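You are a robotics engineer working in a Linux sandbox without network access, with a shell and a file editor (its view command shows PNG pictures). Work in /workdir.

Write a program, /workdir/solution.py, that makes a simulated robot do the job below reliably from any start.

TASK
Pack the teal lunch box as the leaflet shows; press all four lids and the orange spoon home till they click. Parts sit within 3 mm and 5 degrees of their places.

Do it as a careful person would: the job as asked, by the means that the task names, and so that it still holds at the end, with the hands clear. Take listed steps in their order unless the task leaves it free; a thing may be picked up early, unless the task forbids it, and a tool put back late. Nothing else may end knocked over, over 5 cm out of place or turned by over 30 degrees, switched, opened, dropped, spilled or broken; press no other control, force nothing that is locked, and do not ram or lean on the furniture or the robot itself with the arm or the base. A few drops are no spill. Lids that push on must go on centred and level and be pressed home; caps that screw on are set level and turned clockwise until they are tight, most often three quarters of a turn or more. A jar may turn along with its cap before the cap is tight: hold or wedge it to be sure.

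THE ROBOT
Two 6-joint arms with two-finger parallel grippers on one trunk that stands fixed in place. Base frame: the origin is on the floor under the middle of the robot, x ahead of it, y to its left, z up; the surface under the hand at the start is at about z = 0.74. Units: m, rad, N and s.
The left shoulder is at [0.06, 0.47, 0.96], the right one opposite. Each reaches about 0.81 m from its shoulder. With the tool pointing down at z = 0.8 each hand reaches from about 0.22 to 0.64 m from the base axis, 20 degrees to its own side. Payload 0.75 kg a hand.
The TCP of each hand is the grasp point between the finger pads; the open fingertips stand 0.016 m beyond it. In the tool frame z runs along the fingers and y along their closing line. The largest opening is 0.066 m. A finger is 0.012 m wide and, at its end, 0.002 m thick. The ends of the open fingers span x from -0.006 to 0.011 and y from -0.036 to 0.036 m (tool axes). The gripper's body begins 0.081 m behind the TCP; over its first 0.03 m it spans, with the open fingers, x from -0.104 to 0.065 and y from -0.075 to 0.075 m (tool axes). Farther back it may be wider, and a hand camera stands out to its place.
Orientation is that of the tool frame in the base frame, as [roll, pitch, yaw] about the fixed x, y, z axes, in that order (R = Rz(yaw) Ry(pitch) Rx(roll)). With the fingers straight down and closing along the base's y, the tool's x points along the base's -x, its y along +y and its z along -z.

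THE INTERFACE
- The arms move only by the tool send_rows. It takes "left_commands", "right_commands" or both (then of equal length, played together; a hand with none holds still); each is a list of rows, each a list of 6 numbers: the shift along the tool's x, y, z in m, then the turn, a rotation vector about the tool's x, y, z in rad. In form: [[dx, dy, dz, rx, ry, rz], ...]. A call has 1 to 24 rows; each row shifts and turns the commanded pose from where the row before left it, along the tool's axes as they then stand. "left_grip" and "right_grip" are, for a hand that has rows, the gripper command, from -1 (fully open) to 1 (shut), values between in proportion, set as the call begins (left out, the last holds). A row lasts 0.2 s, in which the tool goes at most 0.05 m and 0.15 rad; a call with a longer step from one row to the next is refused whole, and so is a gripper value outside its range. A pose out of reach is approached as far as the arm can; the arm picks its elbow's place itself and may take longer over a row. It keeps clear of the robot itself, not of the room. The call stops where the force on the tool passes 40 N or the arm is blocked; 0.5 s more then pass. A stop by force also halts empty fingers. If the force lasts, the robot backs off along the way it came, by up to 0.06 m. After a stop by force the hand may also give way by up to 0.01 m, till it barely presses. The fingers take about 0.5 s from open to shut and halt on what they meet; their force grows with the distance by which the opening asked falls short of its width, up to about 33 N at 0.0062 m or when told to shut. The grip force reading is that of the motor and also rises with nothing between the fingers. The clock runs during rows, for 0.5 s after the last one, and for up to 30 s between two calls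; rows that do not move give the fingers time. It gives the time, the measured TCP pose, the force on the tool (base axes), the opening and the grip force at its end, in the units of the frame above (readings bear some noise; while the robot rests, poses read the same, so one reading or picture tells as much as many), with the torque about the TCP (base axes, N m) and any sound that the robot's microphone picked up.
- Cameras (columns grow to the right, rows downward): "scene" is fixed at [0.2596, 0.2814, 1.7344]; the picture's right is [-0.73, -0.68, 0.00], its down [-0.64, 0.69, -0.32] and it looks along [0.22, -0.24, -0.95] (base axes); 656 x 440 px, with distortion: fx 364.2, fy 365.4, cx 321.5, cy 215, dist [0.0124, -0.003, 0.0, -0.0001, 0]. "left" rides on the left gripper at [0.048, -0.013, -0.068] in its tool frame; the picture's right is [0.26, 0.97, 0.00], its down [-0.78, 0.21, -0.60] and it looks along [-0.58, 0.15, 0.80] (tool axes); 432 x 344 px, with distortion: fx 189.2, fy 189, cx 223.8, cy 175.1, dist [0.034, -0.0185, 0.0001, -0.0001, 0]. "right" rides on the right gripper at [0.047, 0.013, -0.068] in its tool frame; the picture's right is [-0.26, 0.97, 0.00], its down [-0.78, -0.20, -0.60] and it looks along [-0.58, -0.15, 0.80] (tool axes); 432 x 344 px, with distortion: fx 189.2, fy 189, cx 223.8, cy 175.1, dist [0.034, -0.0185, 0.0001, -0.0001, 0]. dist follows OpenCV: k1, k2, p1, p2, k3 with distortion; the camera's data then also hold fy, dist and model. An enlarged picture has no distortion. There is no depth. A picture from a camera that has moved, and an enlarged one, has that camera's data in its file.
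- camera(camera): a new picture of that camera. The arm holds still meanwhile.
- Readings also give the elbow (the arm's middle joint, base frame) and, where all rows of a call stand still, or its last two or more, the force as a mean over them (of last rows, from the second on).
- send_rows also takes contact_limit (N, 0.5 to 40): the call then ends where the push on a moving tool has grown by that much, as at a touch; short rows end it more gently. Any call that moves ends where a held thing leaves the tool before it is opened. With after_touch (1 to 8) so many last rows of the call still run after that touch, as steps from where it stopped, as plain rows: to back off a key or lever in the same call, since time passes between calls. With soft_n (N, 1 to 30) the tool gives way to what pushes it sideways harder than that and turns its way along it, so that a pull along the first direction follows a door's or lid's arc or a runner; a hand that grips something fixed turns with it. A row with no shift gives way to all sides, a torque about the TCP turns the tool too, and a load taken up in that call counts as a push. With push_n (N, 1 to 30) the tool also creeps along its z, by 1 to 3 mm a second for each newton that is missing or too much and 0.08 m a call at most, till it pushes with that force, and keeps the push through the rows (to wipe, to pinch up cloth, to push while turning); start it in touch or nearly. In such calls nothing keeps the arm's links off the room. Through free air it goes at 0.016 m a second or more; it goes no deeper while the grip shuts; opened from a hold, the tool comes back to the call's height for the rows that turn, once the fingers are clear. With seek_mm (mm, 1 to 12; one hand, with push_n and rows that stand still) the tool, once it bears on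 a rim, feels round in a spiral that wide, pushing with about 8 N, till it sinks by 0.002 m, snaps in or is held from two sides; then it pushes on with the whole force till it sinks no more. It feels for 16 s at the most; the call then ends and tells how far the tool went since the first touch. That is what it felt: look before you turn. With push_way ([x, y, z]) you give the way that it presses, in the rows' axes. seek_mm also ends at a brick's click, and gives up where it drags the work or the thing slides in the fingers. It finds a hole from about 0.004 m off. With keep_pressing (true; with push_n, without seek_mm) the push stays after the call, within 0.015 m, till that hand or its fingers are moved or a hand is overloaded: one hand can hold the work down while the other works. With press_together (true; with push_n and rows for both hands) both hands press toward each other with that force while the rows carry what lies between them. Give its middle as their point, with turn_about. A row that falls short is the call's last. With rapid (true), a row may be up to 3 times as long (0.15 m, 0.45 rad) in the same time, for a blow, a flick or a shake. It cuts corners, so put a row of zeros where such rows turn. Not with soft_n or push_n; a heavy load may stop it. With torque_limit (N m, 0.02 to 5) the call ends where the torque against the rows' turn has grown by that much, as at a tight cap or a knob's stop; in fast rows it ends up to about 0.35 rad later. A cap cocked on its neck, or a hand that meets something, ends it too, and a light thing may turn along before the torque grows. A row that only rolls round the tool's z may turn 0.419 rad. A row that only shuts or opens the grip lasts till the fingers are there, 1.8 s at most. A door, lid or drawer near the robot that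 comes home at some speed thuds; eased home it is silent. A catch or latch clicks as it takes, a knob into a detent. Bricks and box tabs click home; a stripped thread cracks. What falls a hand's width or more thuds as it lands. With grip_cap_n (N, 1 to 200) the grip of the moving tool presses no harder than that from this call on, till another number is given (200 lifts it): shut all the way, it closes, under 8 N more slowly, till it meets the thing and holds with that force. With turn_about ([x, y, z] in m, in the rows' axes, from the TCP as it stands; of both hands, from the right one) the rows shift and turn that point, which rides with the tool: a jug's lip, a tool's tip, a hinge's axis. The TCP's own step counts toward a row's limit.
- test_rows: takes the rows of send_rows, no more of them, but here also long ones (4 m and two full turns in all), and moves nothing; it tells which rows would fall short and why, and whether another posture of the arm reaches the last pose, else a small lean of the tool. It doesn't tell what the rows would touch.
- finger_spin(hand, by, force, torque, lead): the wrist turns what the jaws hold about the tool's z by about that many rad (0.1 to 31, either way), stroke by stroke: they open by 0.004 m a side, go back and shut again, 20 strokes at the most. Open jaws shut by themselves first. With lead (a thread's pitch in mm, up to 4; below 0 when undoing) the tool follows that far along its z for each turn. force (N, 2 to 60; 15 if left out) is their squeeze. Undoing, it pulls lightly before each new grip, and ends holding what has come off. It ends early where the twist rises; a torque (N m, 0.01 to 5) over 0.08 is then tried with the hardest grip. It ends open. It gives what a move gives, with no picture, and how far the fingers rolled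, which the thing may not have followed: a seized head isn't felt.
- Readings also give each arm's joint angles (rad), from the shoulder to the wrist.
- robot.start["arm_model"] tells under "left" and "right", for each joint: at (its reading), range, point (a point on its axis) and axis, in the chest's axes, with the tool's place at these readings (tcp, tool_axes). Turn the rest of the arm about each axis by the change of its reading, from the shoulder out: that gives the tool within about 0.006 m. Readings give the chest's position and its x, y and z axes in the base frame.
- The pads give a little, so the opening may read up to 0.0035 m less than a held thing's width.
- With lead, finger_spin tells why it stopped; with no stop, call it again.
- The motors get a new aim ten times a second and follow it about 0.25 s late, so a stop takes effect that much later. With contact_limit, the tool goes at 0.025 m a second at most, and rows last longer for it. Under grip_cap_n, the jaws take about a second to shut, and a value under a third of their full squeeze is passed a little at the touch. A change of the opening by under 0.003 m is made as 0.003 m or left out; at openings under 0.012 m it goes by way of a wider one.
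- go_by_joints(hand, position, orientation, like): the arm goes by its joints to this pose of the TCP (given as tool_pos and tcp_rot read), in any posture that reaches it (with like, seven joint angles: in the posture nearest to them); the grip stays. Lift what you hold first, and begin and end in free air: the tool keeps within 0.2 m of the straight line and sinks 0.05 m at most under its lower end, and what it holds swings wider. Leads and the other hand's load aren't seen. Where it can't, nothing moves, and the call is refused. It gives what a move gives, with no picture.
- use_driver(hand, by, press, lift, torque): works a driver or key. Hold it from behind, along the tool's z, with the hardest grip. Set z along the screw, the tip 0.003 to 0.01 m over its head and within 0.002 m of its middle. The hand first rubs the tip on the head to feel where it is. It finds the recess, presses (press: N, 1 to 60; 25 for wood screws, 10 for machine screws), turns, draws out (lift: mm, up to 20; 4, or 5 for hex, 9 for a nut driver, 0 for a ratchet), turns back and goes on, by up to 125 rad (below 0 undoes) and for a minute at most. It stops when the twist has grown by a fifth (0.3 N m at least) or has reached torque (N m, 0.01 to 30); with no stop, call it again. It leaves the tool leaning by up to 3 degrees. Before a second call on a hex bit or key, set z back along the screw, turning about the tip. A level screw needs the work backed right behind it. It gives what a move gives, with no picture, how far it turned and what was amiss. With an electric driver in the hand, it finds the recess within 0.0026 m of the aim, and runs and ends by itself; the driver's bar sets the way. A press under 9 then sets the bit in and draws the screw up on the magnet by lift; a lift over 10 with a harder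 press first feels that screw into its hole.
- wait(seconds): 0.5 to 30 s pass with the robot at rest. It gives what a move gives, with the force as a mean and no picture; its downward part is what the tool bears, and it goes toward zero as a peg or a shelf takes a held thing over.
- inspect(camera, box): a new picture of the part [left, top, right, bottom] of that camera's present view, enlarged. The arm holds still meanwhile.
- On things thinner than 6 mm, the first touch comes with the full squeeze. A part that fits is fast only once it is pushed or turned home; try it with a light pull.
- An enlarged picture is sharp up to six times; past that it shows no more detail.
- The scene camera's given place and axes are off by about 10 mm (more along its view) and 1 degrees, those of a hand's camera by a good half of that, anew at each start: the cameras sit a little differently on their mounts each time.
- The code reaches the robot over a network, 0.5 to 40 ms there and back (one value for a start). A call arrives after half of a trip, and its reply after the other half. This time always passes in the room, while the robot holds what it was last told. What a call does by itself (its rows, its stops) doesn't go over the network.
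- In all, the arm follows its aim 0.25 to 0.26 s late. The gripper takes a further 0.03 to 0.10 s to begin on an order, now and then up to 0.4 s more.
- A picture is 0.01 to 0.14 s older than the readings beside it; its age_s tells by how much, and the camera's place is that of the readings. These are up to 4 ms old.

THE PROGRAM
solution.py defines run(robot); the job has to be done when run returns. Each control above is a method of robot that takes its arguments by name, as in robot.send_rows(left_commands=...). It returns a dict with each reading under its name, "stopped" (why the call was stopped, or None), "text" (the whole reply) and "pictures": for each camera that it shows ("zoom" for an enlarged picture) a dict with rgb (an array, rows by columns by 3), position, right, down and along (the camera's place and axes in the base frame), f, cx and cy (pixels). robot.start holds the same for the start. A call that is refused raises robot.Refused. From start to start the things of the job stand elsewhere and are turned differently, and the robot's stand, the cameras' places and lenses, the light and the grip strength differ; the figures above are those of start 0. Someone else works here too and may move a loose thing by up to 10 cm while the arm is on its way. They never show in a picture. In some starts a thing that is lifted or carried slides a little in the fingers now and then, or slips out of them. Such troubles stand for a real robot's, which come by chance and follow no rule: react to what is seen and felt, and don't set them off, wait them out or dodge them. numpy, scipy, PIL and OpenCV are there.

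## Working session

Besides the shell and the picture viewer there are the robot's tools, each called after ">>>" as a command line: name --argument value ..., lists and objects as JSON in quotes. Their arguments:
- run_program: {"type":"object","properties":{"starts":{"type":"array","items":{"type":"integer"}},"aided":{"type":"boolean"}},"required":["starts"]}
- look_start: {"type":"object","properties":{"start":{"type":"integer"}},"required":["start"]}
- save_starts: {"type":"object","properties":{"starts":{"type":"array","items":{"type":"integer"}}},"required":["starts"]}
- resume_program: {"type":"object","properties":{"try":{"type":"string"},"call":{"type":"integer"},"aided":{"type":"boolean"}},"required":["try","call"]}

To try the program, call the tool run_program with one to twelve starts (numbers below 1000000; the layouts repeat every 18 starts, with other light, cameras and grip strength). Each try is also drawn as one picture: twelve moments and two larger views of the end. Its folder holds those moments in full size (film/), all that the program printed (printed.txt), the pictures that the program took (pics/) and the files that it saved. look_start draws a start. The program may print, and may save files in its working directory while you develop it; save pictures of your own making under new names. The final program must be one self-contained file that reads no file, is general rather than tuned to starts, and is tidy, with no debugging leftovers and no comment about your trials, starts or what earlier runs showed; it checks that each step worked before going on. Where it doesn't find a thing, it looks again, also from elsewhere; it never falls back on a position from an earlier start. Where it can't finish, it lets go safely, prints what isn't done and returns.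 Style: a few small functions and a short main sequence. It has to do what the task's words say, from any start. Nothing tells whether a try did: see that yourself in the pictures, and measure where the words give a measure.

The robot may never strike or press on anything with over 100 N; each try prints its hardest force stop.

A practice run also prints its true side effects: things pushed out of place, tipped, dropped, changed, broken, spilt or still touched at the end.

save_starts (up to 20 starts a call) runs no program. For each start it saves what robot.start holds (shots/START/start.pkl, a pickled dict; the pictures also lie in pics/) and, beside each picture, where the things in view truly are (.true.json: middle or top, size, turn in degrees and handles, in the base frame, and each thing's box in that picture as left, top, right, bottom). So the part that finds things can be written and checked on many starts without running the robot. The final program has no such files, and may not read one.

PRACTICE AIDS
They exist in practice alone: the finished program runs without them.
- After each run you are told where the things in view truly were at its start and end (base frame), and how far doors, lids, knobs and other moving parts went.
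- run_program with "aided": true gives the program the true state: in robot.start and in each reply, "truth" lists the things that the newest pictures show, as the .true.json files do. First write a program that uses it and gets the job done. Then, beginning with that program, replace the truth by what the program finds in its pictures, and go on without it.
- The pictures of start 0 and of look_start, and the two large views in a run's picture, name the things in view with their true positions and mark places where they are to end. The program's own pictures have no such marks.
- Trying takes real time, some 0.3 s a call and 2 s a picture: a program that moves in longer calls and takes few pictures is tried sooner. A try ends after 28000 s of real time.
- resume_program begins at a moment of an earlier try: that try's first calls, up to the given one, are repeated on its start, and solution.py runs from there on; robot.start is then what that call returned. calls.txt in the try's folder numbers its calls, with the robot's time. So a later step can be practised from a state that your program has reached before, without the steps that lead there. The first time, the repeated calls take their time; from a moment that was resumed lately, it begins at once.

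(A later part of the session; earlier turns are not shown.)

>>> run_program --starts '[0,1,4,6,7,10,11,14,17]' --aided true

```text
start 0: the program ran to its end; ended at 22 s after 16 calls; force stops 0; side effects: none; picture: runs/017_start0/film.png
truly, at the start (base frame, m): teal lunch box middle [0.475, -0.005, 0.769], turned -90.0 degrees; long divider middle [0.525, -0.283, 0.767], turned -85.0 degrees; short divider middle [0.577, -0.218, 0.767], turned -85.0 degrees; short divider middle [0.586, -0.338, 0.767], turned -85.0 degrees; green guacamole pot middle [0.59, 0.177, 0.764], turned 2.0 degrees; red salsa pot middle [0.558, 0.326, 0.764], turned 115.0 degrees; yellow queso pot middle [0.587, 0.253, 0.764], turned 2.0 degrees; foil burrito middle [0.415, 0.291, 0.762], turned -88.0 degrees; foil burrito middle [0.34, 0.288, 0.762], turned -88.0 degrees; blue ice pack middle [0.319, 0.178, 0.766], turned 125.0 degrees; mandarin middle [0.421, 0.178, 0.762], turned 2.0 degrees; green pot lid middle [0.503, 0.25, 0.749], turned 2.0 degrees; red pot lid middle [0.506, 0.174, 0.749], turned 2.0 degrees; yellow pot lid middle [0.478, 0.329, 0.749], turned -84.0 degrees; lunch box lid middle [0.362, -0.295, 0.757], turned -85.0 degrees; orange spoon middle [0.481, -0.286, 0.749], turned -85.0 degrees
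truly, at the end (base frame, m): teal lunch box middle [0.475, -0.005, 0.769], turned -90.0 degrees; long divider middle [0.525, -0.283, 0.767], turned -85.0 degrees; short divider middle [0.577, -0.218, 0.767], turned -85.0 degrees; short divider middle [0.586, -0.338, 0.767], turned -85.0 degrees; green guacamole pot middle [0.59, 0.177, 0.764], turned 2.0 degrees; red salsa pot middle [0.558, 0.326, 0.764], turned 115.0 degrees; yellow queso pot middle [0.587, 0.253, 0.764], turned 2.0 degrees; foil burrito middle [0.415, 0.291, 0.762], turned -88.0 degrees; foil burrito middle [0.34, 0.288, 0.762], turned -88.0 degrees; blue ice pack middle [0.319, 0.178, 0.766], turned 125.0 degrees; mandarin middle [0.421, 0.178, 0.762], turned 2.0 degrees; green pot lid middle [0.503, 0.25, 0.749], turned 2.0 degrees; red pot lid middle [0.506, 0.174, 0.749], turned 2.0 degrees; yellow pot lid middle [0.478, 0.329, 0.749], turned -84.0 degrees; lunch box lid middle [0.362, -0.295, 0.757], turned -85.0 degrees; orange spoon middle [0.481, -0.286, 0.749], turned -85.0 degrees

start 1: the program ran to its end; ended at 32 s after 21 calls; force stops 0; side effects: none; picture: runs/017_start1/film.png
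truly, at the start (base frame, m): teal lunch box middle [0.48, -0.001, 0.769], turned -92.0 degrees; long divider middle [0.503, -0.289, 0.767], turned -87.0 degrees; short divider middle [0.556, -0.225, 0.767], turned -87.0 degrees; short divider middle [0.564, -0.345, 0.767], turned -87.0 degrees; green guacamole pot middle [0.577, 0.184, 0.764], turned 0.0 degrees; red salsa pot middle [0.564, 0.325, 0.764], turned 89.0 degrees; yellow queso pot middle [0.577, 0.26, 0.764], turned 0.0 degrees; foil burrito middle [0.406, 0.304, 0.762], turned -90.0 degrees; foil burrito middle [0.331, 0.303, 0.762], turned -90.0 degrees; blue ice pack middle [0.322, 0.19, 0.766], turned 0.0 degrees; mandarin middle [0.409, 0.191, 0.762], turned 0.0 degrees; green pot lid middle [0.493, 0.259, 0.749], turned 0.0 degrees; red pot lid middle [0.493, 0.183, 0.749], turned 0.0 degrees; yellow pot lid middle [0.492, 0.335, 0.749], turned 0.0 degrees; lunch box lid middle [0.34, -0.298, 0.757], turned -87.0 degrees; orange spoon middle [0.459, -0.291, 0.749], turned -87.0 degrees
truly, at the end (base frame, m): teal lunch box middle [0.48, -0.001, 0.769], turned -92.0 degrees; long divider middle [0.503, -0.289, 0.767], turned -87.0 degrees; short divider middle [0.556, -0.225, 0.767], turned -87.0 degrees; short divider middle [0.564, -0.345, 0.767], turned -87.0 degrees; green guacamole pot middle [0.577, 0.184, 0.764], turned 0.0 degrees; red salsa pot middle [0.564, 0.325, 0.764], turned 89.0 degrees; yellow queso pot middle [0.577, 0.26, 0.764], turned 0.0 degrees; foil burrito middle [0.406, 0.304, 0.762], turned -90.0 degrees; foil burrito middle [0.331, 0.303, 0.762], turned -90.0 degrees; blue ice pack middle [0.322, 0.19, 0.766], turned 0.0 degrees; mandarin middle [0.409, 0.191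, 0.762], turned 0.0 degrees; green pot lid middle [0.493, 0.259, 0.749], turned 0.0 degrees; red pot lid middle [0.493, 0.183, 0.749], turned 0.0 degrees; yellow pot lid middle [0.492, 0.335, 0.749], turned 0.0 degrees; lunch box lid middle [0.34, -0.298, 0.757], turned -87.0 degrees; orange spoon middle [0.459, -0.291, 0.749], turned -87.0 degrees

start 4: the program ran to its end; ended at 47 s after 28 calls; force stops 0; side effects: none; picture: runs/017_start4/film.png
truly, at the start (base frame, m): teal lunch box middle [0.501, 0.148, 0.769], turned -34.0 degrees; long divider middle [0.498, -0.137, 0.767], turned -89.0 degrees; short divider middle [0.553, -0.076, 0.767], turned -89.0 degrees; short divider middle [0.556, -0.196, 0.767], turned -89.0 degrees; green guacamole pot middle [0.587, 0.34, 0.764], turned -4.0 degrees; red salsa pot middle [0.588, 0.488, 0.764], turned 21.0 degrees; yellow queso pot middle [0.57, 0.41, 0.764], turned 0.0 degrees; foil burrito middle [0.4, 0.455, 0.762], turned -90.0 degrees; foil burrito middle [0.325, 0.455, 0.762], turned -90.0 degrees; blue ice pack middle [0.315, 0.342, 0.766], turned 0.0 degrees; mandarin middle [0.402, 0.342, 0.762], turned 0.0 degrees; green pot lid middle [0.486, 0.41, 0.749], turned 0.0 degrees; red pot lid middle [0.486, 0.334, 0.749], turned 0.0 degrees; yellow pot lid middle [0.486, 0.486, 0.749], turned 0.0 degrees; lunch box lid middle [0.335, -0.141, 0.757], turned -89.0 degrees; orange spoon middle [0.454, -0.139, 0.749], turned -89.0 degrees
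truly, at the end (base frame, m): teal lunch box middle [0.501, 0.148, 0.769], turned -34.0 degrees; long divider middle [0.498, -0.137, 0.767], turned -89.0 degrees; short divider middle [0.553, -0.076, 0.767], turned -89.0 degrees; short divider middle [0.556, -0.196, 0.767], turned -89.0 degrees; green guacamole pot middle [0.587, 0.34, 0.764], turned -4.0 degrees; red salsa pot middle [0.588, 0.488, 0.764], turned 21.0 degrees; yellow queso pot middle [0.57, 0.41, 0.764], turned 0.0 degrees; foil burrito middle [0.4, 0.455, 0.762], turned -90.0 degrees; foil burrito middle [0.325, 0.455, 0.762], turned -90.0 degrees; blue ice pack middle [0.315, 0.342, 0.766], turned 0.0 degrees; mandarin middle [0.402, 0.342, 0.762], turned 0.0 degrees; green pot lid middle [0.486, 0.41, 0.749], turned 0.0 degrees; red pot lid middle [0.486, 0.334, 0.749], turned 0.0 degrees; yellow pot lid middle [0.486, 0.486, 0.749], turned 0.0 degrees; lunch box lid middle [0.335, -0.141, 0.757], turned -89.0 degrees; grey drying tray middle [0.42, -0.139, 0.749], turned -89.0 degrees

start 6: the program ran to its end; ended at 42 s after 27 calls; force stops 0; side effects: none; picture: runs/017_start6/film.png
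truly, at the start (base frame, m): teal lunch box middle [0.475, -0.005, 0.769], turned -90.0 degrees; long divider middle [0.52, -0.29, 0.767], turned -94.0 degrees; short divider middle [0.581, -0.234, 0.767], turned -94.0 degrees; short divider middle [0.573, -0.354, 0.767], turned -94.0 degrees; green guacamole pot middle [0.587, 0.172, 0.764], turned -136.0 degrees; red salsa pot middle [0.57, 0.336, 0.764], turned 0.0 degrees; yellow queso pot middle [0.57, 0.26, 0.764], turned 0.0 degrees; foil burrito middle [0.4, 0.305, 0.762], turned -90.0 degrees; foil burrito middle [0.302, 0.302, 0.762], turned -114.0 degrees; blue ice pack middle [0.315, 0.192, 0.766], turned 0.0 degrees; mandarin middle [0.402, 0.192, 0.762], turned 0.0 degrees; green pot lid middle [0.486, 0.26, 0.749], turned 0.0 degrees; red pot lid middle [0.486, 0.184, 0.749], turned 0.0 degrees; yellow pot lid middle [0.486, 0.336, 0.749], turned 0.0 degrees; lunch box lid middle [0.358, -0.278, 0.757], turned -94.0 degrees; orange spoon middle [0.476, -0.287, 0.749], turned -94.0 degrees
truly, at the end (base frame, m): teal lunch box middle [0.475, -0.005, 0.769], turned -90.0 degrees; long divider middle [0.52, -0.29, 0.767], turned -94.0 degrees; short divider middle [0.581, -0.234, 0.767], turned -94.0 degrees; short divider middle [0.573, -0.354, 0.767], turned -94.0 degrees; green guacamole pot middle [0.587, 0.172, 0.764], turned -136.0 degrees; red salsa pot middle [0.57, 0.336, 0.764], turned 0.0 degrees; yellow queso pot middle [0.57, 0.26, 0.764], turned 0.0 degrees; foil burrito middle [0.4, 0.305, 0.762], turned -90.0 degrees; foil burrito middle [0.302, 0.302, 0.762], turned -114.0 degrees; blue ice pack middle [0.315, 0.192, 0.766], turned 0.0 degrees; mandarin middle [0.402, 0.192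, 0.762], turned 0.0 degrees; green pot lid middle [0.486, 0.26, 0.749], turned 0.0 degrees; red pot lid middle [0.486, 0.184, 0.749], turned 0.0 degrees; yellow pot lid middle [0.486, 0.336, 0.749], turned 0.0 degrees; lunch box lid middle [0.358, -0.278, 0.757], turned -94.0 degrees; orange spoon middle [0.476, -0.287, 0.749], turned -94.0 degrees

start 7: the program ran to its end; ended at 28 s after 18 calls; force stops 0; side effects: none; picture: runs/017_start7/film.png
truly, at the start (base frame, m): teal lunch box middle [0.47, -0.015, 0.769], turned 19.0 degrees; long divider middle [0.524, -0.283, 0.767], turned -87.0 degrees; short divider middle [0.578, -0.221, 0.767], turned -87.0 degrees; short divider middle [0.583, -0.341, 0.767], turned -87.0 degrees; green guacamole pot middle [0.573, 0.176, 0.764], turned 5.0 degrees; red salsa pot middle [0.561, 0.328, 0.764], turned 5.0 degrees; yellow queso pot middle [0.567, 0.252, 0.764], turned 5.0 degrees; foil burrito middle [0.394, 0.283, 0.762], turned -85.0 degrees; foil burrito middle [0.319, 0.277, 0.762], turned -85.0 degrees; blue ice pack middle [0.308, 0.171, 0.766], turned -32.0 degrees; mandarin middle [0.405, 0.171, 0.762], turned 5.0 degrees; green pot lid middle [0.484, 0.245, 0.749], turned 5.0 degrees; red pot lid middle [0.49, 0.17, 0.749], turned 5.0 degrees; yellow pot lid middle [0.478, 0.321, 0.749], turned 5.0 degrees; lunch box lid middle [0.361, -0.291, 0.757], turned -87.0 degrees; orange spoon middle [0.48, -0.285, 0.749], turned -87.0 degrees
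truly, at the end (base frame, m): teal lunch box middle [0.47, -0.015, 0.769], turned 19.0 degrees; long divider middle [0.524, -0.283, 0.767], turned -87.0 degrees; short divider middle [0.578, -0.221, 0.767], turned -87.0 degrees; short divider middle [0.583, -0.341, 0.767], turned -87.0 degrees; green guacamole pot middle [0.573, 0.176, 0.764], turned 5.0 degrees; red salsa pot middle [0.561, 0.328, 0.764], turned 5.0 degrees; yellow queso pot middle [0.567, 0.252, 0.764], turned 5.0 degrees; foil burrito middle [0.394, 0.283, 0.762], turned -85.0 degrees; foil burrito middle [0.319, 0.277, 0.762], turned -85.0 degrees; blue ice pack middle [0.308, 0.171, 0.766], turned -32.0 degrees; mandarin middle [0.405, 0.171, 0.762], turned 5.0 degrees; green pot lid middle [0.484, 0.245, 0.749], turned 5.0 degrees; red pot lid middle [0.49, 0.17, 0.749], turned 5.0 degrees; yellow pot lid middle [0.478, 0.321, 0.749], turned 5.0 degrees; lunch box lid middle [0.361, -0.291, 0.757], turned -87.0 degrees; orange spoon middle [0.48, -0.285, 0.749], turned -87.0 degrees

start 10: the program ran to its end; ended at 27 s after 18 calls; force stops 0; side effects: none; picture: runs/017_start10/film.png
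truly, at the start (base frame, m): teal lunch box middle [0.506, -0.013, 0.769], turned 177.0 degrees; long divider middle [0.507, -0.282, 0.767], turned -94.0 degrees; short divider middle [0.568, -0.226, 0.767], turned -94.0 degrees; short divider middle [0.56, -0.345, 0.767], turned -94.0 degrees; green guacamole pot middle [0.57, 0.175, 0.764], turned 4.0 degrees; red salsa pot middle [0.558, 0.327, 0.764], turned 4.0 degrees; yellow queso pot middle [0.564, 0.251, 0.764], turned 4.0 degrees; foil burrito middle [0.391, 0.283, 0.762], turned -86.0 degrees; foil burrito middle [0.316, 0.277, 0.762], turned -86.0 degrees; blue ice pack middle [0.303, 0.173, 0.766], turned -43.0 degrees; mandarin middle [0.402, 0.17, 0.762], turned 4.0 degrees; green pot lid middle [0.48, 0.245, 0.749], turned 4.0 degrees; red pot lid middle [0.486, 0.169, 0.749], turned 4.0 degrees; yellow pot lid middle [0.474, 0.32, 0.749], turned 4.0 degrees; lunch box lid middle [0.345, -0.272, 0.757], turned -94.0 degrees; orange spoon middle [0.463, -0.28, 0.749], turned -94.0 degrees
truly, at the end (base frame, m): teal lunch box middle [0.506, -0.013, 0.769], turned 177.0 degrees; long divider middle [0.507, -0.282, 0.767], turned -94.0 degrees; short divider middle [0.568, -0.226, 0.767], turned -94.0 degrees; short divider middle [0.56, -0.345, 0.767], turned -94.0 degrees; green guacamole pot middle [0.57, 0.175, 0.764], turned 4.0 degrees; red salsa pot middle [0.558, 0.327, 0.764], turned 4.0 degrees; yellow queso pot middle [0.564, 0.251, 0.764], turned 4.0 degrees; foil burrito middle [0.391, 0.283, 0.762], turned -86.0 degrees; foil burrito middle [0.316, 0.277, 0.762], turned -86.0 degrees; blue ice pack middle [0.303, 0.173, 0.766], turned -43.0 degrees; mandarin middle [0.402, 0.17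, 0.762], turned 4.0 degrees; green pot lid middle [0.48, 0.245, 0.749], turned 4.0 degrees; red pot lid middle [0.486, 0.169, 0.749], turned 4.0 degrees; yellow pot lid middle [0.474, 0.32, 0.749], turned 4.0 degrees; lunch box lid middle [0.345, -0.272, 0.757], turned -94.0 degrees; orange spoon middle [0.463, -0.28, 0.749], turned -94.0 degrees

start 11: the program ran to its end; ended at 30 s after 20 calls; force stops 0; side effects: none; picture: runs/017_start11/film.png
truly, at the start (base frame, m): teal lunch box middle [0.475, 0.015, 0.769], turned -3.0 degrees; long divider middle [0.504, -0.286, 0.767], turned -92.0 degrees; short divider middle [0.563, -0.228, 0.767], turned -92.0 degrees; short divider middle [0.559, -0.347, 0.767], turned -92.0 degrees; green guacamole pot middle [0.57, 0.184, 0.764], turned 0.0 degrees; red salsa pot middle [0.569, 0.345, 0.764], turned 122.0 degrees; yellow queso pot middle [0.57, 0.26, 0.764], turned 0.0 degrees; foil burrito middle [0.4, 0.305, 0.762], turned -90.0 degrees; foil burrito middle [0.325, 0.305, 0.762], turned -90.0 degrees; blue ice pack middle [0.315, 0.192, 0.766], turned 0.0 degrees; mandarin middle [0.402, 0.192, 0.762], turned 0.0 degrees; green pot lid middle [0.486, 0.26, 0.749], turned 0.0 degrees; red pot lid middle [0.486, 0.184, 0.749], turned 0.0 degrees; yellow pot lid middle [0.486, 0.336, 0.749], turned 0.0 degrees; lunch box lid middle [0.341, -0.28, 0.757], turned -92.0 degrees; orange spoon middle [0.46, -0.284, 0.749], turned -92.0 degrees
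truly, at the end (base frame, m): teal lunch box middle [0.475, 0.015, 0.769], turned -3.0 degrees; long divider middle [0.504, -0.286, 0.767], turned -92.0 degrees; short divider middle [0.563, -0.228, 0.767], turned -92.0 degrees; short divider middle [0.559, -0.347, 0.767], turned -92.0 degrees; green guacamole pot middle [0.57, 0.184, 0.764], turned 0.0 degrees; red salsa pot middle [0.569, 0.345, 0.764], turned 122.0 degrees; yellow queso pot middle [0.57, 0.26, 0.764], turned 0.0 degrees; foil burrito middle [0.4, 0.305, 0.762], turned -90.0 degrees; foil burrito middle [0.325, 0.305, 0.762], turned -90.0 degrees; blue ice pack middle [0.315, 0.192, 0.766], turned 0.0 degrees; mandarin middle [0.402, 0.192, 0.762], turned 0.0 degrees; green pot lid middle [0.486, 0.26, 0.749], turned 0.0 degrees; red pot lid middle [0.486, 0.184, 0.749], turned 0.0 degrees; yellow pot lid middle [0.486, 0.336, 0.749], turned 0.0 degrees; lunch box lid middle [0.341, -0.28, 0.757], turned -92.0 degrees; orange spoon middle [0.46, -0.284, 0.749], turned -92.0 degrees

start 14: the program ran to its end; ended at 31 s after 21 calls; force stops 0; side effects: none; picture: runs/017_start14/film.png
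truly, at the start (base frame, m): teal lunch box middle [0.486, -0.003, 0.769], turned 170.0 degrees; long divider middle [0.519, -0.284, 0.767], turned -89.0 degrees; short divider middle [0.574, -0.223, 0.767], turned -89.0 degrees; short divider middle [0.577, -0.343, 0.767], turned -89.0 degrees; green guacamole pot middle [0.565, 0.173, 0.764], turned 3.0 degrees; red salsa pot middle [0.581, 0.336, 0.764], turned 0.0 degrees; yellow queso pot middle [0.581, 0.26, 0.764], turned 0.0 degrees; foil burrito middle [0.411, 0.305, 0.762], turned -90.0 degrees; foil burrito middle [0.336, 0.305, 0.762], turned -90.0 degrees; blue ice pack middle [0.326, 0.192, 0.766], turned 0.0 degrees; mandarin middle [0.413, 0.192, 0.762], turned 0.0 degrees; green pot lid middle [0.497, 0.26, 0.749], turned 0.0 degrees; red pot lid middle [0.497, 0.184, 0.749], turned 0.0 degrees; yellow pot lid middle [0.497, 0.336, 0.749], turned 0.0 degrees; lunch box lid middle [0.356, -0.288, 0.757], turned -89.0 degrees; orange spoon middle [0.475, -0.285, 0.749], turned -89.0 degrees
truly, at the end (base frame, m): teal lunch box middle [0.486, -0.003, 0.769], turned 170.0 degrees; long divider middle [0.519, -0.284, 0.767], turned -89.0 degrees; short divider middle [0.574, -0.223, 0.767], turned -89.0 degrees; short divider middle [0.577, -0.343, 0.767], turned -89.0 degrees; green guacamole pot middle [0.565, 0.173, 0.764], turned 3.0 degrees; red salsa pot middle [0.581, 0.336, 0.764], turned 0.0 degrees; yellow queso pot middle [0.581, 0.26, 0.764], turned 0.0 degrees; foil burrito middle [0.411, 0.305, 0.762], turned -90.0 degrees; foil burrito middle [0.336, 0.305, 0.762], turned -90.0 degrees; blue ice pack middle [0.326, 0.192, 0.766], turned 0.0 degrees; mandarin middle [0.413,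 0.192, 0.762], turned 0.0 degrees; green pot lid middle [0.497, 0.26, 0.749], turned 0.0 degrees; red pot lid middle [0.497, 0.184, 0.749], turned 0.0 degrees; yellow pot lid middle [0.497, 0.336, 0.749], turned 0.0 degrees; lunch box lid middle [0.356, -0.288, 0.757], turned -89.0 degrees; orange spoon middle [0.475, -0.285, 0.749], turned -89.0 degrees

start 17: the program ran to its end; ended at 28 s after 19 calls; force stops 0; side effects: none; picture: runs/017_start17/film.png
truly, at the start (base frame, m): teal lunch box middle [0.48, 0.041, 0.769], turned 14.0 degrees; long divider middle [0.501, -0.239, 0.767], turned -91.0 degrees; short divider middle [0.559, -0.18, 0.767], turned -91.0 degrees; short divider middle [0.557, -0.3, 0.767], turned -91.0 degrees; green guacamole pot middle [0.577, 0.218, 0.764], turned -1.0 degrees; red salsa pot middle [0.578, 0.37, 0.764], turned -1.0 degrees; yellow queso pot middle [0.578, 0.294, 0.764], turned -1.0 degrees; foil burrito middle [0.419, 0.35, 0.762], turned -100.0 degrees; foil burrito middle [0.329, 0.39, 0.762], turned -179.0 degrees; blue ice pack middle [0.322, 0.228, 0.766], turned -1.0 degrees; mandarin middle [0.409, 0.227, 0.762], turned -1.0 degrees; green pot lid middle [0.494, 0.295, 0.749], turned -1.0 degrees; red pot lid middle [0.493, 0.219, 0.749], turned -1.0 degrees; yellow pot lid middle [0.494, 0.371, 0.749], turned -1.0 degrees; lunch box lid middle [0.338, -0.235, 0.757], turned -91.0 degrees; orange spoon middle [0.457, -0.238, 0.749], turned -91.0 degrees
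truly, at the end (base frame, m): teal lunch box middle [0.48, 0.041, 0.769], turned 14.0 degrees; long divider middle [0.501, -0.239, 0.767], turned -91.0 degrees; short divider middle [0.559, -0.18, 0.767], turned -91.0 degrees; short divider middle [0.557, -0.3, 0.767], turned -91.0 degrees; green guacamole pot middle [0.577, 0.218, 0.764], turned -1.0 degrees; red salsa pot middle [0.578, 0.37, 0.764], turned -1.0 degrees; yellow queso pot middle [0.578, 0.294, 0.764], turned -1.0 degrees; foil burrito middle [0.419, 0.35, 0.762], turned -100.0 degrees; foil burrito middle [0.329, 0.39, 0.762], turned -179.0 degrees; blue ice pack middle [0.322, 0.228, 0.766], turned -1.0 degrees; mandarin middle [0.409, 0.227, 0.762], turned -1.0 degrees; green pot lid middle [0.494, 0.295, 0.749], turned -1.0 degrees; red pot lid middle [0.493, 0.219, 0.749], turned -1.0 degrees; yellow pot lid middle [0.494, 0.371, 0.749], turned -1.0 degrees; lunch box lid middle [0.338, -0.235, 0.757], turned -91.0 degrees; orange spoon middle [0.457, -0.238, 0.749], turned -91.0 degrees
```

```bash
cd /workdir; for k in 0 1 4 6 7 10 11 14 17; do echo "=== $k"; ./lg 017_start$k 0 99 -q | cut -c1-400; done
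```

```text
=== 0
14 survey londiv [-2.4 6.7 0.1] shodiv [-2.6 1.5 0.1] shodiv [-2.6 1.6 0.1] greguapot [-0.9 -0.6 0.1] redsalpot [-0.4 -0.7 0.1] yelquepot [-0.5 -0.4 0.1] grepotlid [-0.5 0.1 0.6] redpotlid [-2.1 -0.1 0.6] yelpotlid [-0.5 -0.4 0.6] foibur [-1 1.1 0.1] foibur [168.
14 yaws tealunbox 1 londiv -179 lunboxlid 1 oraspo 1 [7 2.3 -29]
14 take_stock
17 cpu 11.8
=== 1
17 survey londiv [-14.8 1.9 0.1] shodiv [0.6 7.1 0.1] shodiv [0.2 7.9 0.1] greguapot [2.8 -3.6 0.1] redsalpot [4.4 -5 0.1] yelquepot [3.6 -4.6 0.1] grepotlid [3 -4.2 0.6] redpotlid [2.4 -2.9 0.6] yelpotlid [2.6 -3.8 0.6] foibur [4.8 -4.7 0.1] foibur [3 -4.8 0.1] 
17 yaws tealunbox -0 londiv -179 lunboxlid 1 oraspo 1 [-3.7 2.9 -29]
17 take_stock
22 cpu 14
=== 4
23 survey londiv [4 2.7 0.1] shodiv [10.4 10.7 0.1] shodiv [6.9 7.9 0.1] greguapot [0 -0.4 0.1] redsalpot [-0.8 0.1 0.1] yelquepot [-0.3 -0.1 0.1] grepotlid [-0.9 0.7 0.6] redpotlid [-0.4 0.3 0.6] yelpotlid [-1.5 1.5 0.6] foibur [-6.5 6.3 0.1] foibur [-2.1 0.6 0.
23 yaws tealunbox -1 londiv 1 lunboxlid 1 oraspo 1 [-27.2 5.1 -29]
23 take_stock
28 find_again short divider
29 cpu 20.4
=== 6
22 survey londiv [1.4 -0.8 0.1] shodiv [2.5 -0.6 0.1] shodiv [1 7.2 0.1] greguapot [-0.5 -0.7 0.1] redsalpot [-0.3 -1.5 0.1] yelquepot [-0.4 -1 0.1] grepotlid [0.5 -0.4 0.6] redpotlid [0.3 -0.1 0.6] yelpotlid [0.2 -1.1 0.6] foibur [0.5 0 0.1] foibur [1.2 0 0.1] b
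22 yaws tealunbox -0 londiv -0 lunboxlid -1 oraspo -0 [14.4 -5.9 -29]
22 take_stock
27 find_again short divider
28 cpu 16.5
=== 7
16 survey londiv [2.1 -3.8 0.1] shodiv [3.4 -3.3 0.1] shodiv [1.6 -2.6 0.1] greguapot [-0.7 1.8 0.1] redsalpot [-3.1 0.6 0.1] yelquepot [-1.9 1.6 0.1] grepotlid [-1.7 2.1 0.6] redpotlid [-1.3 1.2 0.6] yelpotlid [-2.8 1.5 0.6] foibur [0.1 9.2 0.1] foibur [-0.1 12.
16 yaws tealunbox -1 londiv -1 lunboxlid -1 oraspo -1 [-0.7 -12.6 -29]
16 take_stock
19 cpu 15.7
=== 10
16 survey londiv [-3.1 0.9 0.1] shodiv [-1.9 -0.4 0.1] shodiv [-3.2 -12 0.1] greguapot [1.6 -1.4 0.1] redsalpot [3 -0.1 0.1] yelquepot [2.4 -1 0.1] grepotlid [1.7 -0.3 0.6] redpotlid [0.9 -0.3 0.6] yelpotlid [1.8 -1.2 0.6] foibur [1 -2.2 0.1] foibur [4.1 -9.9 0.1
16 yaws tealunbox 0 londiv 1 lunboxlid 1 oraspo 1 [6.8 1.2 -29]
16 take_stock
19 cpu 14.9
=== 11
18 survey londiv [-2.6 -1.2 0.1] shodiv [-6.1 -0.8 0.1] shodiv [-4.4 -0.4 0.1] greguapot [0.6 -0.3 0.1] redsalpot [1.1 0.2 0.1] yelquepot [0.7 -0.7 0.1] grepotlid [1.1 0.2 0.6] redpotlid [0.6 -1 0.6] yelpotlid [1.4 0.1 0.6] foibur [1.4 0.5 0.1] foibur [1.1 1.3 0.
18 yaws tealunbox 1 londiv -180 lunboxlid 0 oraspo 0 [-8.7 19.6 -29]
18 take_stock
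21 cpu 14
=== 14
19 survey londiv [-1.9 1.5 0.1] shodiv [-2.2 1.1 0.1] shodiv [-2.4 1 0.1] greguapot [0.8 -0.3 0.1] redsalpot [3.2 -1.3 0.1] yelquepot [2.7 -1.1 0.1] grepotlid [2.1 -0.6 0.6] redpotlid [1.4 -0.1 0.6] yelpotlid [3.1 -0.4 0.6] foibur [3.5 1 0.1] foibur [3.2 2.2 0.1]
19 yaws tealunbox 0 londiv 1 lunboxlid 1 oraspo 1 [-5.9 -9.9 -29]
19 take_stock
22 cpu 12.8
=== 17
17 survey londiv [2.9 -0.8 0.1] shodiv [2.7 -1.1 0.1] shodiv [2 -0.4 0.1] greguapot [-2 0.2 0.1] redsalpot [-4 0.4 0.1] yelquepot [-3.4 0.4 0.1] grepotlid [-3 0.1 0.6] redpotlid [-2.2 -0.5 0.6] yelpotlid [-3 -0.3 0.6] foibur [-2.7 0 0.1] foibur [-0.6 0.2 0.1] blu
17 yaws tealunbox -1 londiv -0 lunboxlid -0 oraspo -1 [-1.3 -15.1 -29]
17 take_stock
20 cpu 12.3
```

```bash
cd /workdir; wc -l src/*.py dev/*.py; cat src/10_basics.py src/20_shapes.py
```

```text
   119 src/10_basics.py
   184 src/20_shapes.py
   279 src/30_vision.py
   324 src/40_arm.py
   173 src/50_bench.py
   155 src/60_plan.py
   304 src/70_work.py
    65 src/80_jobs.py
    10 dev/a1.py
    10 dev/a2.py
    20 dev/e1.py
    14 dev/e10.py
    19 dev/e11.py
     8 dev/e12.py
    28 dev/e2.py
    57 dev/e3.py
    34 dev/e4.py
    30 dev/e5.py
    23 dev/e6.py
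    19 dev/e7.py
    10 dev/e8.py
    15 dev/e9.py
    11 dev/ed.py
   106 dev/explib.py
    17 dev/g1.py
    25 dev/g10.py
    10 dev/g2.py
    21 dev/g3.py
    21 dev/g4.py
    19 dev/g5.py
    13 dev/g6.py
    30 dev/g7.py
    20 dev/g8.py
    41 dev/g9.py
    49 dev/geo.py
     6 dev/k.py
    29 dev/leaf.py
   112 dev/old_arm.py
    55 dev/old_basics.py
    23 dev/old_colour.py
   196 dev/old_vision.py
    22 dev/ortho.py
   110 dev/rec.py
    20 dev/sheet.py
    17 dev/smoke.py
    45 dev/t1.py
    15 dev/t2.py
    50 dev/t3.py
    15 dev/t5.py
    67 dev/v.py
    55 dev/w.py
  3120 total
"""Packs the teal lunch box as its leaflet shows.

The hand cameras fit the outlines of known shapes to their pictures. This keeps one map of all things and tells where
each hand truly is in it. One hand fetches a part and puts it in while the other one watches.
"""
from collections import namedtuple
from dataclasses import astuple, dataclass, replace
from itertools import combinations, product

import cv2
import numpy as np
from scipy.spatial import ConvexHull
from scipy.spatial.transform import Rotation

MM = 0.001
DEG = np.pi / 180
TABLE = 0.74
inv = np.linalg.inv
norm = np.linalg.norm


class Trouble(Exception):
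    """A step did not work."""


class BadHold(Trouble):
    """A thing has to be set down and taken anew."""


# ---------------------------------------------------------------- poses

def turn(vector):
    return cv2.Rodrigues(np.array(vector, float))[0]


def about_x(angle):
    return turn((angle, 0, 0))


def about_y(angle):
    return turn((0, angle, 0))


def about_z(angle):
    return turn((0, 0, angle))


def pose(position=(0, 0, 0), rotation=np.eye(3)):
    matrix = np.eye(4)
    matrix[:3, :3], matrix[:3, 3] = rotation, position
    return matrix


def flat(x, y, z, yaw=0.0):
    return pose((x, y, z), about_z(yaw))


def raised(matrix, height):
    return pose((0, 0, height)) @ matrix


def at(x=0, y=0, z=0, yaw=0, tilt=0):
    """A pose given in mm and degrees."""
    return pose(np.array([x, y, z]) * MM, about_z(yaw * DEG) @ about_y(tilt * DEG))


def yaw_of(matrix):
    return np.arctan2(matrix[1, 0] - matrix[0, 1], matrix[0, 0] + matrix[1, 1])


def wrap(angle, period=2 * np.pi):
    return (angle + period / 2) % period - period / 2


def apply(matrix, points):
    return np.asarray(points) @ matrix[:3, :3].T + matrix[:3, 3]


def apply_each(matrices, points):
    return points @ matrices[..., :3, :3].swapaxes(-1, -2) + matrices[..., None, :3, 3]


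def offset(a, b):
    """Shift and turn, in the outer axes, that lead from pose a to pose b."""
    return np.concatenate([b[:3, 3] - a[:3, 3], Rotation.from_matrix(b[:3, :3] @ a[:3, :3].T).as_rotvec()])


def moved(a, step):
    return pose(a[:3, 3] + step[:3], turn(step[3:]) @ a[:3, :3])


def spread(*values):
    """Three lengths in mm and three angles in degrees, in m and rad."""
    return np.array(values, float) * np.repeat([MM, DEG], 3)


def grid(reaches, steps):
    """Points about the origin, so far along each axis and so far apart."""
    axes = [np.arange(-(reach // step), reach // step + 1) * step for reach, step in np.broadcast(reaches, steps)]
    return np.stack(np.meshgrid(*axes), -1).reshape(-1, len(axes))


class Frame:
    """A pose, in the room or in a parent frame."""

    found = True

    def __init__(self, local, parent=None):
        self.local, self.parent = local, parent

    @property
    def pose(self):
        return self.local if self.parent is None else self.parent.pose @ self.local

    def chain(self):
        return [self] + (self.parent.chain() if self.parent else [])

    def attach(self, parent):
        self.local, self.parent = (inv(parent.pose) @ self.pose if parent else self.pose), parent


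# ---------------------------------------------------------------- shapes, in mm from the middle of a thing's foot

class Piece:
    """A convex solid. If it has a colour, its outline is looked for, from the height floor up.

    Within its halo, the edges of other things can't be told from its own.
    """

    def __init__(self, points, colour=None, solid=True, floor=-np.inf, halo=0):
        self.points, self.colour, self.floor, self.halo = np.vstack(points) * MM, colour, floor * MM, halo * MM
        self.middle = (self.points.min(0) + self.points.max(0)) / 2
        self.radius = norm(self.points - self.middle, axis=1).max()
        self.planes = np.unique(ConvexHull(self.points).equations.round(7), axis=0) if solid else None

    def edges(self, spacing):
        """Points along the solid's edges, and across its faces."""
        pairs = {tuple(sorted(pair)) for face in ConvexHull(self.points).simplices for pair in combinations(face, 2)}
        return np.vstack([np.linspace(a, b, int(norm(b - a) / spacing) + 2) for a, b in self.points[list(pairs)]])

    def cut(self, depths):
        """Its part in front of a plane, given how far its points lie before that."""
        front, back = depths > 0, depths <= 0
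        share = (depths[front, None] / (depths[front, None] - depths[back]))[..., None]
        crossings = self.points[front, None] * (1 - share) + self.points[back] * share
        return np.vstack([self.points[front], crossings.reshape(-1, 3)])

    def corners(self, pixels):
        return cv2.convexHull(pixels.astype(np.float32), returnPoints=False)[:, 0]

    def hides(self, eye, points, foreign):
        rays = points - eye
        hidden = norm(np.cross(rays, self.middle - eye), axis=1) < (self.radius + self.halo) * norm(rays, axis=1)
        normals = self.planes[:, :3]
        slope = rays[hidden] @ normals.T + 1e-12
        crossing = -(normals @ eye + self.planes[:, 3] + 0.3 * MM - self.halo * foreign[hidden, None]) / slope
        hidden[hidden] = np.where(slope < 0, crossing, 0).max(1) < np.where(slope > 0, crossing, 1).min(1).clip(max=1)
        return hidden


class Line(Piece):
    """A closed edge, with its colour on the left as seen from above."""

    def __init__(self, points, colour):
        super().__init__(points, colour, solid=False)

    def cut(self, depths):
        ahead, deeper = np.roll(self.points, -1, 0), np.roll(depths, -1)
        crossings = self.points + (ahead - self.points) * (depths / (depths - deeper + 1e-12))[:, None]
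        return np.stack([self.points, crossings], 1)[np.c_[depths > 0, depths * deeper < 0]]

    def corners(self, pixels):
        return np.arange(len(pixels))[::-1]


class Space(Piece):
    """Room to be kept out of, which hides nothing."""

    def hides(self, eye, points, foreign):
        return np.zeros(len(points), bool)


class Body(Frame):
    """A thing. It looks the same after a turn by period degrees; if ends is 2, only details tell one end from the other."""

    def __init__(self, name, pieces, period=360, ends=1):
        super().__init__(np.eye(4))
        self.name, self.pieces, self.period, self.ends, self.found = name, pieces, period * DEG, ends, False
        self.symmetries = np.array([at(yaw=yaw) for yaw in range(0, 360, period)])
        self.points = np.vstack([piece.points for piece in pieces])
        self.radius = norm(self.points[:, :2], axis=1).max()
        self.middle = np.array([0, 0, self.points[:, 2].max() / 2])


def circle(radius, z, x=0, y=0):
    angles = np.arange(48) * np.pi / 24
    return np.c_[x + radius * np.cos(angles), y + radius * np.sin(angles), np.full(48, z)]


def rounded(length, width, radius, z):
    angles = (np.arange(4)[:, None] + np.linspace(0, 1, 4)).ravel() * np.pi / 2
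    centres = np.repeat([(1, 1), (-1, 1), (-1, -1), (1, -1)], 4, axis=0) * (length / 2 - radius, width / 2 - radius)
    return np.c_[centres + radius * np.c_[np.cos(angles), np.sin(angles)], np.full(16, z)]


def slab(length, width, radius, *levels):
    """A rounded block; each level is a height and how far the sides stand in there."""
    return [rounded(length - 2 * inset, width - 2 * inset, max(radius - inset, 0.1), z) for z, inset in levels]


def lathe(*levels):
    return [circle(radius, z) for z, radius in levels]


def block(xs, ys, zs):
    return list(product(xs, ys, zs))


def box_shape():
    pieces = [Piece(slab(228, 158, 5.6, (1, 0), (57.8, 0.2)), "teal", solid=False, floor=15),
              Line(rounded(227.6, 157.6, 5.4, 57.8), "bright"), Line(rounded(222.4, 152.4, 2.8, 57.8)[::-1], "bright"),
              Line(rounded(222.4, 152.4, 2.8, 57.8)[::-1], "lit"), Line(rounded(227.6, 157.6, 5.4, 0.5), "any"), Piece(block((-111, 111), (-76, 76), (0, 4)))]
    for side in (1, -1):
        pieces += [Piece(block([111 * side], (-77, 77), (0, 57.8)) + block([113.8 * side], (-74, 74), (0, 57.8))),
                   Piece(block((-112, 112), [76 * side], (0, 57.8)) + block((-109, 109), [78.8 * side], (0, 57.8))),
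                   Piece(block((107 * side, 111 * side), (8, 17), (4, 50))),
                   Piece(block((17.5 + 16 * side, 26.5 + 16 * side), (-76, -72), (4, 50)))]
    return pieces + [Line(circle(r, z, x, 45), "any") for x in (-70, 0, 70) for r, z in ((23.25, 4.3), (25.06, 8.1))]


def divider_shape(length, ribs=()):
    half = length / 2
    top = [(-half, -1.5, 46), (half, -1.5, 46), (half, 1.5, 46), (-half, 1.5, 46)]
    return ([Piece(block((-half, half), (-1.5, 1.5), (0, 46)), "cream"), Line(top, "bright")]
            + [Piece(block((x - 1, x + 1), (-5.5, -1), (0, 39)), "any") for x in ribs])


def box_lid_shape():
    clips = [block((30 * end, 38 * end), (-50 + 6.3 * side, -50 + 9.3 * side), (9, 17.6)) for end in (1, -1) for side in (1, -1)]
    return [Piece(slab(232, 162, 7.7, (6, 0.5), (6.5, 0), (8.5, 0), (9, 0.5)), "teal", halo=2.5),
            Line(rounded(231.4, 161.4, 7.4, 8.7), "bright"), Line(rounded(231.6, 161.6, 7.5, 6.2), "bright"),
            Piece(slab(222, 152, 4, (0, 2), (2, 0), (6, 0))), Line(rounded(220, 150, 4, 1), "any"),
            Piece(slab(89.7, 16.1, 2.5, (9, 0), (25, 0), (26.4, 0.6), (27, 2)), "cream"),
            Piece(block((-50.4, -47), (-59, -41), (9, 16.3)), "cream")] + [Piece(clip, "cream") for clip in clips]


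def spoon_shape():
    bowl = np.vstack(lathe((0, 4), (1.5, 8.2), (4, 11.7), (7.5, 14.9), (9.3, 16))) * (1.36, 1, 1) + (45.3, 0, 0)
    return [Piece(block((-66.6, 25), (-5.9, 5.9), (0.2, 9.8)), "orange"), Piece(bowl, "orange")]


def pot_shape(colour):
    return [Piece(lathe((0, 21.2), (1.2, 22.4), (39.3, 25), (40, 24.4)), colour)]


def pot_lid_shape(colour):
    return [Piece(lathe((0, 28.5), (10, 28.5), (11, 27.5)), colour)]


def burrito_shape():
    """Only the upper part of the foil looks silver; the rest mirrors what is around it."""
    def roll(height, *levels):
        half = np.vstack(lathe(*levels))[:, [2, 0, 1]] + (0, 0, height)
        return [half, half * (-1, 1, 1)]
    return [Space(roll(18, (39.5, 18.6), (49.7, 15.1), (53.3, 4)), "any"), Piece(roll(21, (43, 15), (48, 13), (50, 9)), "foil")]


def ice_shape():
    return [Piece(slab(72, 20, 3, (0, 3), (0.9, 0.9), (3, 0), (42, 0), (44.1, 0.9), (45, 3)), "blue")]


def mandarin_shape():
    return [Piece(lathe(*zip((0, 2, 6, 12, 18, 25, 31, 35, 37), (12, 18, 22.6, 24.85, 25, 24.2, 21.5, 16, 10))), "orange")]


def tray_shape(width, colour):
    return [Piece(slab(width, 344, 14, (1, 0), (9, 0)), colour, solid=False), Piece(slab(width, 344, 14, (0, 0), (4, 0)))]


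def surroundings_shape(width, inward):
    """Around a tray whose y leads away from the robot: the table's edge, the leaflet behind it, and others' things beside it."""
    along = (-inward * (width / 2 + 200), inward * (width / 2 + 300))
    blocks = [block(along, (-400, -182), (0, 3)), block((along[0], -inward * (width / 2 + 40)), (-172, 210), (0, 60))]
    return [Space(corners) for corners in blocks + [block(along, (207 + 20 * k, 400), (0, 60 + 60 * k)) for k in range(4)]]


def finger_section(side, behind):
    """The corners of a finger so far behind its tip, in the tool's axes and with the fingers shut."""
    return block((-1.04 - 0.34 * behind, 8.6 + 0.206 * behind),
                 (side * (0.1 + 0.088 * behind), side * (1.6 + 0.43 * behind)), [16 - behind])


def finger_shape(side):
    return [Piece(finger_section(side, 0) + finger_section(side, 34), "dark"),
            Piece(block((-15, 18), (side * 1, side * 19), [-16]) + block((-33, 30), (side * 2, side * 28), (-34, -66)))]


def forearm_shape():
    return [Piece(block((-45, 45), (-45, 45), (-40, 340)))]


def palm_shape():
    return [Piece(block((-104, 65), (-75, 75), (-130, -81))), Piece(block((-45, 45), (-45, 45), (-260, -130)))]
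```

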